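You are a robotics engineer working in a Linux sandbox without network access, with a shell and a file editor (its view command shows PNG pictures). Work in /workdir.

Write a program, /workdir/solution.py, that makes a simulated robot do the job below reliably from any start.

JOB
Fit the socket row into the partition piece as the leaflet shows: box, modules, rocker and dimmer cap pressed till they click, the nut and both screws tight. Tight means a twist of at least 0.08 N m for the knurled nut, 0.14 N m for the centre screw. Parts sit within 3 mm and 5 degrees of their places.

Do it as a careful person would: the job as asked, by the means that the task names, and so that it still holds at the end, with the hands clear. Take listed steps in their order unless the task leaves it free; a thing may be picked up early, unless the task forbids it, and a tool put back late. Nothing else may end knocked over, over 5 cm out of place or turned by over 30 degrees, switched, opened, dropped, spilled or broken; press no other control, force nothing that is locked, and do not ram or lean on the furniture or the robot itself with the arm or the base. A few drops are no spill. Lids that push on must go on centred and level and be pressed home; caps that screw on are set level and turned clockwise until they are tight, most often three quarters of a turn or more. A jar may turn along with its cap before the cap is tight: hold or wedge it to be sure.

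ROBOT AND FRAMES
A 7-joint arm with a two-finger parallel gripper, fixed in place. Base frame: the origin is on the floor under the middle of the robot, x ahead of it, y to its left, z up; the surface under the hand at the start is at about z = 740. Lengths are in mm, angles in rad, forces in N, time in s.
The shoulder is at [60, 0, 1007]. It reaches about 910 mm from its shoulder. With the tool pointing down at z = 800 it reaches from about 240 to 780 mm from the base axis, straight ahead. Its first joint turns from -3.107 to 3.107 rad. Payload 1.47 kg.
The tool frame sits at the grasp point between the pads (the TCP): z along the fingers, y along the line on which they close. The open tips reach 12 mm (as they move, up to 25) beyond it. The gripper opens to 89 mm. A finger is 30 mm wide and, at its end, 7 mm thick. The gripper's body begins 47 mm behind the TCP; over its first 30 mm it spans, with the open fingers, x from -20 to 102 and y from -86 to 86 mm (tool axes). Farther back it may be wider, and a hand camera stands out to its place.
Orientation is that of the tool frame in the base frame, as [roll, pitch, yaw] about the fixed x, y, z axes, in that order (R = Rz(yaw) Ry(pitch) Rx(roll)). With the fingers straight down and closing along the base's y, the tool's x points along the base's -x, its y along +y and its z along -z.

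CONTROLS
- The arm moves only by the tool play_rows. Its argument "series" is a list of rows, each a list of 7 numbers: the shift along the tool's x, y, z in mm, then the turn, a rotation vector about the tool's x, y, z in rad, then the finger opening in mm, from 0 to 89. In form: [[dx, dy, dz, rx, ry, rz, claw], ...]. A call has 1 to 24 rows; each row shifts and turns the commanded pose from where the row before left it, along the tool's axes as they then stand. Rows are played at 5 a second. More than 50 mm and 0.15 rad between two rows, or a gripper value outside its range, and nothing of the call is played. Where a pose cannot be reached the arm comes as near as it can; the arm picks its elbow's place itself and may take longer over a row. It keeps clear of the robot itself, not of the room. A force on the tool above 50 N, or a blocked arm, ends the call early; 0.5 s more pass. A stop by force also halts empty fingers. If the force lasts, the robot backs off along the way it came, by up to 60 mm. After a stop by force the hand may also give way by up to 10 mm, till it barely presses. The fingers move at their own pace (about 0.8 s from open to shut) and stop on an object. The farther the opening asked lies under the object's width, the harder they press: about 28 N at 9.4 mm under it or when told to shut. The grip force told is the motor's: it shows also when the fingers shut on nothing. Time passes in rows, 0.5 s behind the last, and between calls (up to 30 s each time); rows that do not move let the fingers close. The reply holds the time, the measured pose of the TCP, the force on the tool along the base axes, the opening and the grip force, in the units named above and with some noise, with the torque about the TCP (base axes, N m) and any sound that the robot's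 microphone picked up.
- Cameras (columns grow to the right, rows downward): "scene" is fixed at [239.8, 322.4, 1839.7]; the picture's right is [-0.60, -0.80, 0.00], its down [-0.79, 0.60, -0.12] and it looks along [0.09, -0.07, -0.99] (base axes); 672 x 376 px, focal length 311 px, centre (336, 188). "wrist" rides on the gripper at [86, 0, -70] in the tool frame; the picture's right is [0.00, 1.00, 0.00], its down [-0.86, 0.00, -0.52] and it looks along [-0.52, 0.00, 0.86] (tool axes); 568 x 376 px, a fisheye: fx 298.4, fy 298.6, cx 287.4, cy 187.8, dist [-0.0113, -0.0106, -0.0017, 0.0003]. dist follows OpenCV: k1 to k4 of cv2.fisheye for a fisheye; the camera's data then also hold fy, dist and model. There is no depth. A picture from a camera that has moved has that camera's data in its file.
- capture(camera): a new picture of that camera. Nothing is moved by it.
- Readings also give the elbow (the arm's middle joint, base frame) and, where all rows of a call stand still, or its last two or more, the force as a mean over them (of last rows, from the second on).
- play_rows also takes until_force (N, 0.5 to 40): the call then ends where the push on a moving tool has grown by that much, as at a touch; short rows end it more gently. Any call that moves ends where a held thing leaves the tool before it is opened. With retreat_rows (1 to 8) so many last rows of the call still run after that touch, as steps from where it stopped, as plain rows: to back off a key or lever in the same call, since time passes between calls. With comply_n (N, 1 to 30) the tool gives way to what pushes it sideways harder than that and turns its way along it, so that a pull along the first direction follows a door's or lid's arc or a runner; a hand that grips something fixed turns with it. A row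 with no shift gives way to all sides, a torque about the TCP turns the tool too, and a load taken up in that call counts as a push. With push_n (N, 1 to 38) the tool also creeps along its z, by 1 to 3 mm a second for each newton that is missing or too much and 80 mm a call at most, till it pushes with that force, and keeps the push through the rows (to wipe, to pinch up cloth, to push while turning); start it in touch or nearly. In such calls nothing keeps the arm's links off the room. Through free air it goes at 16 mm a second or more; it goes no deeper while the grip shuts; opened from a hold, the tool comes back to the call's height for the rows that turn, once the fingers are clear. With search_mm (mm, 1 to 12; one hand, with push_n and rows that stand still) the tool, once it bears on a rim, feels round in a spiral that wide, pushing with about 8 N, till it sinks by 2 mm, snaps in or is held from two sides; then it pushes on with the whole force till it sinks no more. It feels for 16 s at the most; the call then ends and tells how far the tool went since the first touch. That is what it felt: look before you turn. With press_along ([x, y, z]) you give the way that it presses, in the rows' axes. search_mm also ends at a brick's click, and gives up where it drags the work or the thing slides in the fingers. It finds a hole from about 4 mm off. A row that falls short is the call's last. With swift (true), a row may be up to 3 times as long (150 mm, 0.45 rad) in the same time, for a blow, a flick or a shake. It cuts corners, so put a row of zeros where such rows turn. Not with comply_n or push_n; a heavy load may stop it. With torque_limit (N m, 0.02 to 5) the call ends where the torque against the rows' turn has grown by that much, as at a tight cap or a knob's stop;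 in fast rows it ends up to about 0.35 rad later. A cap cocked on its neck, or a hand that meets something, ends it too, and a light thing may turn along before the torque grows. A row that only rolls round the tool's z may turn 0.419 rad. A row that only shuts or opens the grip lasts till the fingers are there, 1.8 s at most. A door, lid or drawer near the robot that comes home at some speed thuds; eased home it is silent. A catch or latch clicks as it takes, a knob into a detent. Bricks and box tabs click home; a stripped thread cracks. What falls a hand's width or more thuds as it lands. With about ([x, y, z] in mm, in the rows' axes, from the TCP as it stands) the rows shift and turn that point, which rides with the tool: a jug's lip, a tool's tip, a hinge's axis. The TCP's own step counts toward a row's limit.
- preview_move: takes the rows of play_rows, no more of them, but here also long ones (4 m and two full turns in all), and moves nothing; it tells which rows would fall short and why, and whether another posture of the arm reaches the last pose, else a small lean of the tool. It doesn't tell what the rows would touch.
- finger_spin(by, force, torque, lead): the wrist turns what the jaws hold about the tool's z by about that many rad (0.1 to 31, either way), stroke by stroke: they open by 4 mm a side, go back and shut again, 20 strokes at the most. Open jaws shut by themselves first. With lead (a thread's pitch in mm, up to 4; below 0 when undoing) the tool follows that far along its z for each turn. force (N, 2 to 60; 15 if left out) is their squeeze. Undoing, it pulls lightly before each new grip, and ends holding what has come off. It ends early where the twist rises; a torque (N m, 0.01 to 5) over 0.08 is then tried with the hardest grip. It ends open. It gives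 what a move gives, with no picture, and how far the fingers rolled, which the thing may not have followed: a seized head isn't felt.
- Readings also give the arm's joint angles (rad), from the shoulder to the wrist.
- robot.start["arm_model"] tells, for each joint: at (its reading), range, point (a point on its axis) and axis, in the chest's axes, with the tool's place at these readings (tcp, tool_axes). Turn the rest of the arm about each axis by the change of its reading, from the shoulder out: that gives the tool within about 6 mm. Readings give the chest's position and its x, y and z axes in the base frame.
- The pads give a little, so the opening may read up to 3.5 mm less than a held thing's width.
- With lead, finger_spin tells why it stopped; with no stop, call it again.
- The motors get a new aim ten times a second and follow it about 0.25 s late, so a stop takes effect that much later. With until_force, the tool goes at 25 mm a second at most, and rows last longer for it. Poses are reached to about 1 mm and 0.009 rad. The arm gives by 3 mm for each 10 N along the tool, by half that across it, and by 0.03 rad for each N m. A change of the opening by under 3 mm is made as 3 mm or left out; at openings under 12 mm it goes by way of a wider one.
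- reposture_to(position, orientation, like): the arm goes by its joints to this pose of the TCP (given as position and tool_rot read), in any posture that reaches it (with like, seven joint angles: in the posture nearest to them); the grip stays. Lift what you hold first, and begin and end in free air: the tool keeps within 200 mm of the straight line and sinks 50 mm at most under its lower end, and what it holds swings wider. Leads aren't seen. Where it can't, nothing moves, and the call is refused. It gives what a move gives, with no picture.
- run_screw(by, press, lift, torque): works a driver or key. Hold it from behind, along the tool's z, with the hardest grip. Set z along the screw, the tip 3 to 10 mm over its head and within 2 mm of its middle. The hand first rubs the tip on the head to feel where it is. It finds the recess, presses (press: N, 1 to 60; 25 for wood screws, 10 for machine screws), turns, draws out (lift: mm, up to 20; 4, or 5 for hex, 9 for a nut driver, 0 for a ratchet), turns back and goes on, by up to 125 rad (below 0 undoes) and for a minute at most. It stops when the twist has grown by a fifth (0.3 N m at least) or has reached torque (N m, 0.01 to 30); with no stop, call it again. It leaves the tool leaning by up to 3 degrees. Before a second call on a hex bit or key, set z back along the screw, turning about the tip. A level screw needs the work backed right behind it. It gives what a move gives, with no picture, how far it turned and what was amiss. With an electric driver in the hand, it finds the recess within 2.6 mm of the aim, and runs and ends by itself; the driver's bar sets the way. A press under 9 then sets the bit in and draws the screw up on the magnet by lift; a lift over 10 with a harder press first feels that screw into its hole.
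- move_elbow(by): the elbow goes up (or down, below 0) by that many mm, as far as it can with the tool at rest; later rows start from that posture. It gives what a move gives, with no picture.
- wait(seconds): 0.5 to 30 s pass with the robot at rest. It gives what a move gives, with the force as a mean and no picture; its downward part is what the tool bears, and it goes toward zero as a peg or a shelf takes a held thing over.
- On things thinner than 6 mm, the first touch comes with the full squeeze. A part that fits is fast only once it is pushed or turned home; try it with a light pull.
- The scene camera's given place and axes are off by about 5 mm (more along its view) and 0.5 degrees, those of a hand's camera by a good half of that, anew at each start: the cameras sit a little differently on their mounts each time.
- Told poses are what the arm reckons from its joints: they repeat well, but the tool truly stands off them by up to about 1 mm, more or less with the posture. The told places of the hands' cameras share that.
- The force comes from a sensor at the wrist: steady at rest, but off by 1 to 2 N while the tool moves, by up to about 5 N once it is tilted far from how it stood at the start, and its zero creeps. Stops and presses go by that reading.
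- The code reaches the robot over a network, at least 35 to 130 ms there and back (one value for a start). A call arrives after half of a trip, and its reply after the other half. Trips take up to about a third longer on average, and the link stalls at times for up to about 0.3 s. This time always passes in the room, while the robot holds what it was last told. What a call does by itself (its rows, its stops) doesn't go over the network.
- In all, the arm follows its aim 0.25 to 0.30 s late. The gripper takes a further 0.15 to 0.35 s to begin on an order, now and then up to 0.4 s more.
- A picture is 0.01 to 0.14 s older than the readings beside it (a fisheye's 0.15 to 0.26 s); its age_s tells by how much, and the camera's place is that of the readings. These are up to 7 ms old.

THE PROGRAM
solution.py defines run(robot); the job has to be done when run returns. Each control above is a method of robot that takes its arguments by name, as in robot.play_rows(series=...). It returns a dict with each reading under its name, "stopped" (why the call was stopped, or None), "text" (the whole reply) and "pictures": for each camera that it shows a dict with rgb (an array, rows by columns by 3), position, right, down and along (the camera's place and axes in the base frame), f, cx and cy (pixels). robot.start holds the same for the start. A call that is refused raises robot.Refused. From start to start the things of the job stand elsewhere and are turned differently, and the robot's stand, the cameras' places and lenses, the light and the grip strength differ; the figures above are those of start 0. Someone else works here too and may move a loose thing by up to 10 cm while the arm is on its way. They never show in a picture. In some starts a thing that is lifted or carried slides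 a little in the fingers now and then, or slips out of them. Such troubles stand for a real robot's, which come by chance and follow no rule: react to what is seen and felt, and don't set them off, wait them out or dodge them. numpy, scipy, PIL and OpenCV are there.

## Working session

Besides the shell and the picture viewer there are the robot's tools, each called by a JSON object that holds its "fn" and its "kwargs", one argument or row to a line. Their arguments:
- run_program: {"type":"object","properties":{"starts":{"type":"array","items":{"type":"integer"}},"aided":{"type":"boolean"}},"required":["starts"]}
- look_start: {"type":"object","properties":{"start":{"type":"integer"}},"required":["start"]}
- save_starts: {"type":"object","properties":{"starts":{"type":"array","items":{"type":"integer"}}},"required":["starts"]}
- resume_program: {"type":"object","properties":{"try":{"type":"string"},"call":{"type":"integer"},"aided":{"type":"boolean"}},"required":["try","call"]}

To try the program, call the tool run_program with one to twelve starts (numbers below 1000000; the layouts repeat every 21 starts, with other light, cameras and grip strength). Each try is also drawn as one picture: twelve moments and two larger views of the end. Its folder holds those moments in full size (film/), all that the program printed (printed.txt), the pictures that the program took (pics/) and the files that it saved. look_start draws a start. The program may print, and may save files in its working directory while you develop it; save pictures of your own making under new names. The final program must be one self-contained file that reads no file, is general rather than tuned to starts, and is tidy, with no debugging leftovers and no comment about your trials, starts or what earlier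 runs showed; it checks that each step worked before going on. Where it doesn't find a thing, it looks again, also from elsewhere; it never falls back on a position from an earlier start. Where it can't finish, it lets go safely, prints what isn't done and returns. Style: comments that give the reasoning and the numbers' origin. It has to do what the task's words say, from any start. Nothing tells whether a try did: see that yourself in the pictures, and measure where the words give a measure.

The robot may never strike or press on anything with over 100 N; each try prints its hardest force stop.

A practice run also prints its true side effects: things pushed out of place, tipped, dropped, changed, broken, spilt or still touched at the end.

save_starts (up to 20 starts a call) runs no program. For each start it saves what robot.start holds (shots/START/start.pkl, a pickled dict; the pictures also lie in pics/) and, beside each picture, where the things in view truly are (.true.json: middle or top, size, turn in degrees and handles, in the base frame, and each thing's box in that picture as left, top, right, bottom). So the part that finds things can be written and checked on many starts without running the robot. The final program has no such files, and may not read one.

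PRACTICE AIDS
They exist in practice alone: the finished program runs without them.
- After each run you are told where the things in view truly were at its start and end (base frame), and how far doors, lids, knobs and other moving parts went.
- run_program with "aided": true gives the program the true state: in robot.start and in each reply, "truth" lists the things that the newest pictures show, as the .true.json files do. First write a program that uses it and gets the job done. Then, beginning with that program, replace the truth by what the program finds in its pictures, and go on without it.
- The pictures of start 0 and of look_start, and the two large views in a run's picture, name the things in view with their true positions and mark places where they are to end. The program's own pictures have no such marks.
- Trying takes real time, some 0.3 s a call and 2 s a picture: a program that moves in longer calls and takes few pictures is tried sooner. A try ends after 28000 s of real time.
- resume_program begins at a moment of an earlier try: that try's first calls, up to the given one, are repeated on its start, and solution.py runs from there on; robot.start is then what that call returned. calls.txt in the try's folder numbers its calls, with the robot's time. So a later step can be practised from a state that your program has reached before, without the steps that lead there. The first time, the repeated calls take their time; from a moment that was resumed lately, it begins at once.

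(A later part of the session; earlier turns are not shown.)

```bash
cd /workdir; grep -A8 "^rake" runs/058_start96/trace.txt | cut -c1-260; grep "^close" runs/058_start96/trace.txt; echo; grep "^at .*screw" runs/056_start93/trace.txt; grep -v "^   fit\|rows1 \|reposture\|capture" runs/059_start93/trace.txt | sed -n '/^rake/,$p' | cut -c1-260
```

```text
rake nut [ 49.39 -49.6    0.  ] 45.00000000000001
  #129 reposture_to  t 232.0 [382.1, 388.1, 841.8] F [0.2, 0.4, 0.1] w 88.6 0.0 j3 0.00 
  #130 rows3  t 234.2 [381.9, 388.0, 840.9] F [0.5, 0.2, -0.1] w 0.0 21.8 j3 0.00 
  #131 rows18 {'until_force': 4} t 238.4 [336.9, 433.6, 777.9] F [0.3, 0.0, -0.1] w 0.0 21.4 j3 0.08 
  #132 rows10 {'until_force': 3} t 240.6 [330.2, 439.4, 769.4] F [0.3, 0.5, 0.1] w 0.0 21.5 j3 0.09 stopped in row 8: FORCE
  #133 rows24 {'until_force': 10, 'push_n': 5, 'press_along': [1.3877787807814457e-16, -0.7071067811865478, 0.7071067811865475]} t 246.0 [362.6, 407.7, 769.2] F [-1.5, 1.5, 4.1] w 0.0 22.0 j3 0.05 
  #134 rows12 {'until_force': 10, 'push_n': 5, 'press_along': [1.3877787807814457e-16, -0.7071067811865478, 0.7071067811865475]} t 249.0 [378.7, 392.1, 769.5] F [-1.6, 2.3, 4.9] w 0.0 21.2 j3 0.03 
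  #135 rows8  t 251.2 [435.0, 334.3, 844.4] F [0.3, 0.3, -0.2] w 0.0 21.5 j3 -0.05 
  #136 rows3  t 253.4 [435.1, 334.4, 844.6] F [0.4, 0.3, -0.1] w 88.9 0.0 j3 -0.05 
close [363.97 384.22 744.4 ] merit 0.46 share 1.00 [364.35 383.43 744.33] tilt 175

at first screw [127.22 146.46   0.  ] 36
at second screw [130.91  -1.52   0.  ] -34
rake second screw [ 0.07 70.    0.  ] 39.99999999999999
  #88 rows3  t 152.3 [495.8, -120.4, 849.5] F [-0.2, 0.4, 0.3] w 0.0 20.5 j3 0.05 
  #89 rows18 {'until_force': 4} t 156.5 [495.2, -178.1, 781.1] F [0.1, 0.5, -0.1] w 0.0 20.1 j3 -0.09 
  #90 rows11 {'until_force': 3} t 159.2 [496.1, -188.0, 770.5] F [-0.1, 0.6, 0.7] w 0.0 20.8 j3 -0.11 stopped in row 10: FORCE
  #91 rows24 {'until_force': 10, 'push_n': 5, 'press_along': [3.4054790237769694e-16, 0.6427876096865391, 0.7660444431189781]} t 164.6 [495.8, -143.0, 768.4] F [0.0, -2.0, 4.6] w 0.0 20.7 j3 -0.06 
  #92 rows12 {'until_force': 10, 'push_n': 5, 'press_along': [3.4054790237769694e-16, 0.6427876096865391, 0.7660444431189781]} t 167.6 [495.9, -119.8, 768.4] F [0.6, -1.9, 4.3] w 0.0 20.4 j3 -0.03 
  #93 rows8  t 169.8 [495.1, -46.6, 850.2] F [-0.1, 0.4, -0.2] w 0.0 20.4 j3 0.09 
  #94 rows3  t 172.0 [495.6, -46.4, 850.6] F [-0.1, 0.4, 0.0] w 88.8 0.1 j3 0.09 
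brass spot 0.49216667 [3.  1.5]
   screw fit [ 495.   -123.09  740.9 ] -119.52156040810029 [np.float64(0.961), np.float64(0.757)] 1.0441191
grip second screw heading 135.0 lean 0.0 opening 24.65685424949238 tool [-3.   -0.   26.07] 9.0 False cost 22.570787221094175
  #113 rows3  t 190.8 [459.6, -112.5, 852.3] F [0.1, 0.4, 0.1] w 88.8 0.0 j3 0.02 
   screw fit [ 495.12 -122.71  740.9 ] -118.58501798440928 [np.float64(0.935), np.float64(0.755)] 1.237663
  #119 rows3  t 197.8 [496.6, -120.6, 857.2] F [0.4, 0.3, 0.0] w 24.8 0.1 j3 -0.06 
  #121 rows12 {'until_force': 6} t 202.1 [496.6, -120.1, 771.1] F [0.2, 0.2, 0.5] w 24.8 0.2 j3 -0.01 
  #122 rows4  t 203.4 [496.9, -120.2, 766.2] F [0.7, 0.2, 2.1] w 24.8 0.3 j3 -0.01 
  #123 rows3  t 206.0 [496.8, -120.1, 766.0] F [0.2, 0.7, 3.2] w 9.2 27.8 j3 -0.01 
  #124 rows4  t 207.4 [496.0, -119.6, 857.5] F [0.3, 0.4, 0.2] w 9.2 27.7 j3 -0.01 
  #127 rows14  t 213.1 [402.6, -397.4, 857.0] F [0.1, 0.5, 0.1] w 9.2 28.1 j3 -0.11 
  #131 rows16 {'until_force': 4} t 218.8 [402.7, -397.2, 778.7] F [0.2, 0.5, 0.3] w 9.2 27.8 j3 -0.03 
  #132 rows8 {'until_force': 3} t 221.1 [402.6, -397.7, 766.2] F [0.0, 0.6, 0.7] w 9.2 28.1 j3 -0.03 stopped in row 8: FORCE
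set down -0.8803883106197645 roll 1.4787793334710982e-06 lean 0.11458577301571896
  #133 rows3  t 222.8 [402.7, -397.7, 766.4] F [0.2, 0.6, 0.8] w 22.0 0.0 j3 -0.03 
  #134 rows3  t 224.0 [402.5, -397.5, 806.5] F [0.0, 0.4, 0.2] w 22.0 0.0 j3 -0.03 
  #135 rows2  t 225.0 [402.3, -397.2, 856.0] F [0.1, 0.5, 0.1] w 22.0 0.2 j3 -0.04 
== saved clearing the opening at call 135
```

```bash
cd /workdir && ls src dev && wc -l src/*
```

```text
dev:
aid.py
ba.py
base.py
c1.py
c10.py
c11.py
c12.py
c13.py
c14.py
c15.py
c16.py
c17.py
c18.py
c19.py
c2.py
c20.py
c21.py
c22.py
c23.py
c24.py
c25.py
c26.py
c27.py
c28.py
c29.py
c3.py
c30.py
c31.py
c32.py
c4.py
c5.py
c6.py
c7.py
c8.py
c9.py
cache
cal0.pkl
cal1.pkl
cal10.pkl
cal11.pkl
cal12.pkl
cal13.pkl
cal14.pkl
cal15.pkl
cal16.pkl
cal17.pkl
cal18.pkl
cal19.pkl
cal2.pkl
cal3.pkl
cal4.pkl
cal5.pkl
cal6.pkl
cal7.pkl
cal8.pkl
cal9.pkl
cases
cl.py
cs.py
d1.py
d2.py
d3.py
ed.py
final.py
fixed_045_start43.pkl
fixed_045_start44.pkl
fixed_045_start45.pkl
fixed_045_start50.pkl
fixed_046_start46.pkl
fixed_046_start51.pkl
fixed_046_start52.pkl
fixed_047_start42.pkl
fixed_047_start44.pkl
fixed_047_start48.pkl
h2.py
holds.py
ih.py
ih2.py
ih3.py
ih4.py
known0.pkl
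known1.pkl
known10.pkl
known11.pkl
known12.pkl
known13.pkl
known14.pkl
known15.pkl
known16.pkl
known17.pkl
known18.pkl
known19.pkl
known2.pkl
known3.pkl
known4.pkl
known5.pkl
known6.pkl
known7.pkl
known8.pkl
known9.pkl
lands.py
lastv.py
lib.py
m1.py
m2.py
m3.py
m4.py
m5.py
m6.py
m7.py
m8.py
m9.py
meas.py
mk.py
mkcases.py
mkdrops.py
mount10.pkl
o1.txt
o2.txt
part.pkl
plan.py
q1.py
q2.py
q2.sh
r1.py
r2.py
r3.py
r4.py
r5.py
r6.py
rec.sh
rk.pkl
rk.py
s1.py
st.py
sum18.py
sv.py
t1.py
t10.py
t10a.py
t11.py
t12.py
t13.py
t2.py
t3.py
t4.py
t5.py
t6.py
t7.py
t8.py
t9.py
trace.py
truth.pkl
two.sh
vis.py
why.sh
worlds.pkl

src:
a_arm.py
b_shapes.py
c_vision.py
d_screw.py
d_survey.py
e_bench.py
f_hand.py
g_take.py
h_job.py
z_run.py
   268 src/a_arm.py
   271 src/b_shapes.py
   185 src/c_vision.py
    56 src/d_screw.py
   195 src/d_survey.py
   355 src/e_bench.py
   297 src/f_hand.py
   223 src/g_take.py
   377 src/h_job.py
    11 src/z_run.py
  2238 total
```

```bash
cd /workdir && cat src/h_job.py
```

```text
# ---------------------------------------------------------------- the job

class Seat:
    """Where a part ends: place in the row and height of its foot over the bench. Coming down it
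    can first touch at entry over that; under inside it is past every rim and can be pressed."""

    def __init__(self, x, z, entry, inside, clicks=False):
        self.pose, self.entry, self.inside, self.clicks = pose((x, 0, z)), entry, inside, clicks


SEATS = {
    "box": Seat(0, 18, 47, 43, True),
    "power module": Seat(PLACES[0], 38, 30, 2.6, True), "data module": Seat(PLACES[1], 38, 30, 2.6, True),
    "switch module": Seat(PLACES[2], 38, 30, 2.6, True), "dimmer module": Seat(PLACES[3], 38, 30, 2.6, True),
    "frame": Seat(0, 63, 37, 1.7),
    "socket cover": Seat(PLACES[0], 70, 8, 2), "data cover": Seat(PLACES[1], 70, 8, 2),
    "rocker": Seat(PLACES[2], 70, 10, 2.5, True), "dimmer cover": Seat(PLACES[3], 70, 30, 3.4),
    "nut": Seat(PLACES[3], 79, 21, 12), "cap": Seat(PLACES[3], 80, 20, 10, True)}

FLOOR = 70 + COVER_FLOOR          # where a screw enters its cover, over the bench
STANDING = FLOOR + 7.6            # the top of a screw that stands on its thread


class Job(Hand):

    def __init__(self, robot):
        super().__init__(robot)
        self.rest = np.zeros(3)              # the force told in free air, just over a seat
        self.tight = set()

    def where(self):
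        """The held part's pose in the partition's frame."""
        return inv(self.at["partition"]) @ self.arm.pose @ self.in_hand

    def ease(self, T, *rises):
        """A pose of the tool is the easier, the more room the arm has and the farther its joints are from their ends."""
        if not self.reachable(T, *rises):
            return -np.inf
        q = self.chain.solve(T)
        return min(0, clearance(self.links(q), self.solids()) - 10) - abs(q[6]) - abs(q[3] - 1.8)

    def easiest(self, targets, *rises):
        """Of poses for the held part in the partition's frame."""
        return max(targets, key=lambda target: self.ease(self.at["partition"] @ target @ inv(self.in_hand), *rises))

    def line_up(self, target, rise):
        """Hover over a target and give the held part's pose for it. Part and partition are
        measured in one picture, so the errors of arm and camera drop out."""
        partition = self.at["partition"]
        self.travel(raised(partition @ target @ inv(self.in_hand), rise))
        view = self.snap()
        if not self.still_held(view):
            raise Trouble(f"the {self.held} has shifted in the fingers")
        fit = Fit(SHAPES["partition"], partition, [view], np.array([1, 1, 0.05, 0.001, 0.001, 0.005]), 4.,
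                  self.blockers(view, "partition"))
        return (fit.pose if fit.good() else partition) @ target

    def lower(self, T, entry, inside):
        """Bring the tool down toward T. Where the part lands on a rim, one corner after the other is led in."""
        arm = self.arm
        arm.line(raised(T, entry + 4), until_force=8)
        self.rest = arm.force
        for corner in ((1, 1), (-1, -1), (1, -1), (-1, 1), (1, 1), None):
            arm.line(raised(T, -3), step=2, until_force=5)
            say('landed', arm.pose[2, 3] - T[2, 3], self.where()[:3, 3])
            if arm.pose[2, 3] < T[2, 3] + inside:
                return True
            if corner and self.lead_in(raised(T, arm.pose[2, 3] - T[2, 3]), *corner):
                T = pose((*(arm.aim - T)[:2, 3], 0)) @ T
        return False

    def lead_in(self, landed, x, y):
        """The arm is placed no better than the half mm of play that the parts have. So a part is
        tipped till one corner hangs 2 mm low, and slid along its diagonal with 5 N on it (2.7 mm of the
        arm's give): that corner is caught by the opening and guides the rest. Gives whether it sank in."""
        arm, shape, foot = self.arm, shape_of(self.held), landed @ self.in_hand
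        tipped = 2 * np.array([-y / max(shape.width, COVER), x / max(shape.length, COVER), 0])
        start = foot @ pose((-1.8 * x, -1.8 * y, 0), tipped) @ inv(self.in_hand)
        arm.play([raised(arm.aim, 3), raised(start, 3), raised(start, -2.7)], still=1)
        # What goes over something is caught on the way back.
        for way in (1, 1, 1, 1, 1, -1, -1, -1, -1):
            arm.shift(foot[:3, :3] @ (0.9 * way * x, 0.9 * way * y, 0) + 0.07 * (arm.force - self.rest) * (1, 1, 0), still=1)
            sunk = (foot - arm.pose @ self.in_hand)[2, 3] > 1.2
            say('led', x, y, (inv(foot) @ arm.pose @ self.in_hand)[:3, 3], arm.force - self.rest)
            if sunk:
                now = (arm.pose @ self.in_hand - foot)[:3, 3] + 0.1 * (arm.force - self.rest) * (1, 1, 0)
                arm.line(pose(now) @ landed, still=1)
                return True
        arm.play([raised(arm.aim, 5), raised(landed, 3)])
        return False

    def raise_grip(self, name, place):
        """Fingers that reach down to a cover's foot keep it out of the frame. Turned by 10
        degrees it rests on the frame by its corners, and there it is gripped anew, higher up."""
        arm = self.arm
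        rise = HIGH_GRIP[name] - apply(inv(self.in_hand), (0, 0, tip(arm.width)))[2]
        if rise < 1:
            return
        if not self.lower(place @ flat(0, 0, 0, 10 * DEG) @ inv(self.in_hand), SEATS[name].entry, FRAME_TOP - LEDGE + 2):
            raise Trouble(f"the {name} does not come down on the frame")
        lying = arm.pose @ self.in_hand
        arm.grip(arm.width + 8)
        arm.lift(rise)
        arm.grip(0)
        self.in_hand = inv(arm.pose) @ lying
        arm.lift(5)
        arm.line(raised(place @ inv(self.in_hand), FRAME_TOP - LEDGE + 5))
        self.still_held(self.snap())

    def drop_in(self, name, place):
        """Fingers round a module's plate get no deeper than the board; it falls the last 12 mm
        between the box's walls."""
        arm, T = self.arm, place @ inv(self.in_hand)
        arm.line(raised(T, 40), until_force=8)
        self.rest = arm.force
        depth = max(1.5, self.level + BOARD + 1 - lowest(T @ fingers(arm.width)))
        arm.line(raised(T, depth), step=3, until_force=5, still=1)
        say('landed', arm.pose[2, 3] - T[2, 3], self.where()[:3, 3])
        self.let_go(2)
        self.at[name] = place

    def dropped_in(self, name, place):
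        """Whether a part that slipped over its seat lies in it. An empty seat may show much the
        same outline, so the colour has to agree too."""
        arm, shape = self.arm, shape_of(name)
        if name not in self.last or name == "nut" or norm((self.last[name] - place)[:2, 3]) > 50:
            return False
        hovers = [raised(place @ flat(0, 0, 0, heading * DEG) @ DOWN, shape.height + HOVER) for heading in ALONG]
        arm.grip(89)
        self.travel(max(hovers, key=self.ease))
        view = self.snap().meter(self.at["partition"])
        fit = Fit(shape, place, [view], SEATED, 3., self.solids())
        say('dropped in?', fit.share, Survey([view], place, (9, 9)).off_colour(shape, place))
        return fit.good(0.8) and Survey([view], place, (9, 9)).off_colour(shape, place) < 0.6

    def set_in(self, name):
        """Fetch a part and lower it into its seat. Gives the pose that it is to have."""
        seat = SEATS[name]
        if self.dropped_in(name, self.at["partition"] @ seat.pose):
            del self.last[name]
            return self.at["partition"] @ seat.pose
        self.fetch(name)
        turns = range(0, 360, 15 if name in ("nut", "cap") else 180)
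        target = self.easiest([seat.pose @ flat(0, 0, 0, turn * DEG) for turn in turns], -3, seat.entry + 45)
        for _ in range(3):
            place = self.line_up(target, seat.entry + 45)
            if "module" in name and self.gripped > BLOCK + 10:
                self.drop_in(name, place)
                return place
            if name in HIGH_GRIP:
                self.raise_grip(name, place)
            T = place @ inv(self.in_hand)
            if self.lower(T, min(seat.entry, self.arm.pose[2, 3] - T[2, 3] - 4), seat.inside) and self.still_held(self.snap()):
                off = (self.arm.pose @ self.in_hand - place)[:3, 3]
                say('seated off', name, off)
                if off[2] < seat.inside + 0.5 and norm(off[:2]) < 3:
                    return place
            self.arm.line(raised(T, seat.entry + 45), step=10)
        raise Trouble(f"the {name} does not go into its place")

    def press_home(self, name):
        """Press on a part's top with the fingertips, unless it stands too high to be in its guides.
        On the dimmer module they come down beside the bush and shut on it; open, they would splay."""
        arm, opening, part = self.arm, 20 * (name == "dimmer module"), self.at[name]
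        top = RIM - 3 if name == "box" else BLOCK_TOP if opening else shape_of(name).height
        T = flat(*part[:2, 3], part[2, 3] + top + tip(opening), yaw_of(arm.aim)) @ DOWN
        arm.line(raised(T, 25), step=10)
        if name == "box":
            # Across the divider, which would else get between the fingers.
            T = T @ flat(0, 0, 0, -np.sign(arm.joints[6]) * np.pi / 2)
            arm.line(raised(T, 25))
        arm.grip(opening)
        self.rest = arm.force
        arm.line(raised(T, -8), step=2, until_force=5)
        say('touched', arm.pose[2, 3] - T[2, 3])
        if arm.pose[2, 3] < T[2, 3] + SEATS[name].inside + 2:
            arm.grip(0)
            arm.press(self.rest)
            arm.grip(opening)

    def leave(self, name, place):
        """Rise from a fitted part and see that it stays, within the task's 3 mm and 5 degrees."""
        arm = self.arm
        arm.lift(HOVER)
        arm.grip(89)
        view = self.snap()
        fit = Fit(shape_of(name), place, [view], SEATED, 5., self.blockers(view, name))
        off = inv(place) @ fit.pose
        say(name, 'off its place', off[:3, 3], turn_of(off) / DEG, fit.share)
        self.at[name], snapped, arm.heard = fit.pose, arm.snapped, ""
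        if not fit.good(0.6):
            self.lose(name)
            raise Trouble(f"the {name} is not seen in its place")
        if norm(off[:3, 3]) > 3 or norm(turn_of(off)) > 5 * DEG:
            raise Trouble(f"the {name} sits askew")
        if SEATS[name].clicks and not snapped:
            raise Trouble(f"the {name} does not click")
        self.at[name] = place
        self.fitted.add(name)

    def fit_part(self, name):
        arm, clicks = self.arm, SEATS[name].clicks
        # After a trouble, a part that has clicked already is left where it is.
        place = self.at["partition"] @ SEATS[name].pose if arm.snapped and name in self.at else self.set_in(name)
        if self.held:
            if clicks:
                arm.press(self.rest)
            self.let_go(3)
        # It may have been let fall, or have slid in the fingers before it clicked.
        if clicks and not arm.snapped:
            self.at[name] = place
            self.press_home(name)
        self.leave(name, place)

    def fit_nut(self, name):
        arm, place = self.arm, self.set_in(name)
        for count in range(6):
            stopped = arm.call("finger_spin", by=20, force=15, torque=0.14, lead=1.)
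            arm.resync()
            say('spun', self.where()[:3, 3])
            if stopped:
                break
            if count == 0:
                # The nut is on its thread now; the open fingers rise so as not to end on the cover.
                arm.opening = arm.width
                arm.lift(2)
        self.let_go(3)
        if not (stopped and "torque asked for" in stopped):
            raise Trouble("the nut does not get tight")
        self.leave(name, place)

    def peck(self, T):
        """Find a screw's hole by straight pecks on a widening spiral. Dragged sideways the
        screw would tilt in the pads, and a tilted screw jams in its thread."""
        arm, centre, height, through = self.arm, T, 10., False
        arm.line(raised(T, height + 2), until_force=8)
        for count in range(45):
            radius = 0.7 if through else 0.4 * np.sqrt(count)
            aim = pose((radius * np.cos(2.4 * count), radius * np.sin(2.4 * count), 0)) @ centre
            arm.play([raised(arm.aim, 1.5)] * 2 + [raised(aim, height + 1.5)], still=1)
            arm.line(raised(aim, -2), step=1, until_force=3)
            height = arm.pose[2, 3] - T[2, 3]
            say('pecked', height, self.where()[:3, 3], arm.reply["moment"])
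            if height < 1.7:
                return
            # Under the cover's 3 mm floor comes the module's hole; the cover slides to meet it.
            if height < 5 and not through:
                centre = pose((*(arm.pose - T)[:2, 3], 0)) @ T
            through = height < 5
        raise Trouble("the screw does not go into its hole")

    def stand_screw(self, name, x):
        """The hand is pitched nearly level so that the screw hangs upright. Pointing along the
        row, the fingers pass over the data cover's blocks and can set it 6 mm deep."""
        arm = self.arm
        self.fetch(name)
        seat = self.at["partition"] @ pose((x, 0, FLOOR - 6)) @ inv(SCREW_TIP)
        self.travel(raised(seat @ inv(self.in_hand), 55))
        self.peck(seat @ inv(self.in_hand))
        self.let_go(3)
        arm.lift(50)
        head = apply(self.at["partition"], (x, 0, STANDING - 1))
        view = self.look(head, 230)
        # The log of green / blue is about 1 on the brass head and under 0.2 on either cover.
        if view:
            _, green, blue = np.median(view.sample(view.project(head + circle(5.5, 0)[:, :3])[None])[0], 0) + 12
            say('standing', np.log(green / blue))
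            if np.log(green / blue) < 0.4:
                self.lose(name)
                raise Trouble(f"the {name} does not stand in its hole")
        self.fitted.add(name)

    def drive_screw(self, name, x):
        arm = self.arm
        target = self.easiest([flat(x, 0, STANDING - BIT, turn * DEG) for turn in range(0, 360, 30)], -10, 30)
        T = self.line_up(target, 30) @ inv(self.in_hand)
        # A touch on the board in front of the frame tells just how far the tip stands out.
        board = pose(self.at["partition"][:3, :3] @ (0, -57, BOARD - STANDING)) @ T
        arm.line(raised(board, 30 + STANDING - BOARD))
        arm.line(raised(board, 5), step=5, until_force=4)
        arm.line(raised(board, -8), step=1, until_force=3)
        T = raised(T, arm.pose[2, 3] - board[2, 3])
        say('board touch', arm.pose[2, 3] - board[2, 3])
        arm.lift(15 + STANDING - BOARD)
        arm.line(raised(T, 15))
        for aside in [(0, 0)] + [(r * np.cos(a), r * np.sin(a)) for r in (2, 3.6) for a in np.arange(6) * np.pi / 3 + r]:
            aim = pose((*aside, 0)) @ T
            arm.line(raised(aim, 5), step=5, until_force=4, still=1)
            # The arm's aim is coarse in angle, which counts at the end of the long driver.
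            aim = pose((*((aim - arm.pose) @ self.in_hand)[:2, 3], 0)) @ aim
            self.rest, untwisted = arm.force, arm.twist
            arm.line(raised(aim, -6), step=1, until_force=3)
            touch = arm.pose[2, 3] - T[2, 3]
            say('bit touch', aside, self.where()[:3, 3], touch)
            # In the recess the tip stands 2 mm under the top of a standing head, 4.8 mm once the
            # screw is driven; beside the head it stands 5.7 mm under it or more.
            if -5.3 < touch < -1.1:
                arm.heard = ""
                for _ in range(5):
                    # The driver runs while it is pushed on, till its clutch clicks.
                    arm.play([], still=8, **arm.bearing_down(13))
                    if "click" in arm.heard:
                        break
                say('driven', arm.twist - untwisted, self.where()[:3, 3], 'click' in arm.heard)
                # The clutch slips at 0.5 N m or more, well over the 0.14 N m that is asked for.
                if arm.twist - untwisted > 0.25:
                    self.tight.add(name)
                self.draw_bit(untwisted)
                if name in self.tight:
                    arm.lift(25, step=3, until_force=8)
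                    return
            arm.lift(8, step=3)
        raise Trouble("the bit finds no recess")

    def draw_bit(self, untwisted):
        """The clutch leaves the bit wedged in the screw, and a pull of 5 N may undo a module. So the
        hand pulls with 3 N only and gives way to the twist, rocking a little, till the bit is out."""
        arm, low = self.arm, self.arm.pose[2, 3]
        for count in range(25):
            axis = (arm.aim @ self.in_hand)[:3, 3]
            give = (arm.force - self.rest + 3 * UP) * (0.15, 0.15, 0.3)
            turn = 0.09 * (arm.twist - untwisted) + 0.015 * (-1) ** count
            arm.line(pose(axis + give, (0, 0, turn)) @ pose(-axis) @ arm.aim, still=2)
            say('drawn', arm.pose[2, 3] - low, arm.force - self.rest, round(arm.twist - untwisted, 2), round(yaw_of(arm.pose), 3))
            if arm.pose[2, 3] > low + 3:
                return arm.resync()
        raise Trouble("the bit sticks in its screw")

    def tighten_screws(self):
        self.fetch("driver")
        for name, x in zip(SCREWS, PLACES[1::-1]):
            if name not in self.tight:
                self.drive_screw(name, x)
        self.put_driver_back()

    def clear_opening(self):
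        """What lies under the opening would be shut in by the box. One part may be in the way of another."""
        for name in sorted((*PARTS, *SCREWS), key=lambda name: -shape_of(name).height) * 2:
            if name in self.at and self.in_opening(name):
                self.attempt(lambda: (self.take(name), self.set_down()), tries=2)
        self.account_for("box")
        if any(self.in_opening(name) for name in (*PARTS, *SCREWS) if name in self.at):
            raise Trouble("a part lies under the opening")

    def attempt(self, step, *arguments, tries=4):
        """Try a step till it works. Gives None then, else the last trouble."""
        self.arm.heard = ""
        for _ in range(tries):
            try:
                step(*arguments)
                return None
            except Trouble as error:
                trouble = error
                say('TROUBLE', trouble); print('TROUBLE', trouble); save(self, 'trouble%d' % _N[0])
            for _ in range(3):
                try:
                    self.recover()
                    break
                except Trouble as error:
                    say('TROUBLE in recover', error); print('TROUBLE in recover', error)
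            else:
                break
        return trouble

    def steps(self):
        """The leaflet's steps in its order."""
        def fit(*names):
            return [(f"the {name}", self.fit_nut if name == "nut" else self.fit_part, name) for name in names]

        return [("finding the parts", self.explore), ("clearing the opening", self.clear_opening),
                *fit("box", "power module", "data module", "switch module", "dimmer module", "frame",
                     "socket cover", "data cover"),
                ("the data cover's screw", self.stand_screw, SCREWS[0], PLACES[1]),
                ("the socket cover's screw", self.stand_screw, SCREWS[1], PLACES[0]),
                ("tightening the screws", self.tighten_screws), *fit("rocker", "dimmer cover", "nut", "cap")]
```

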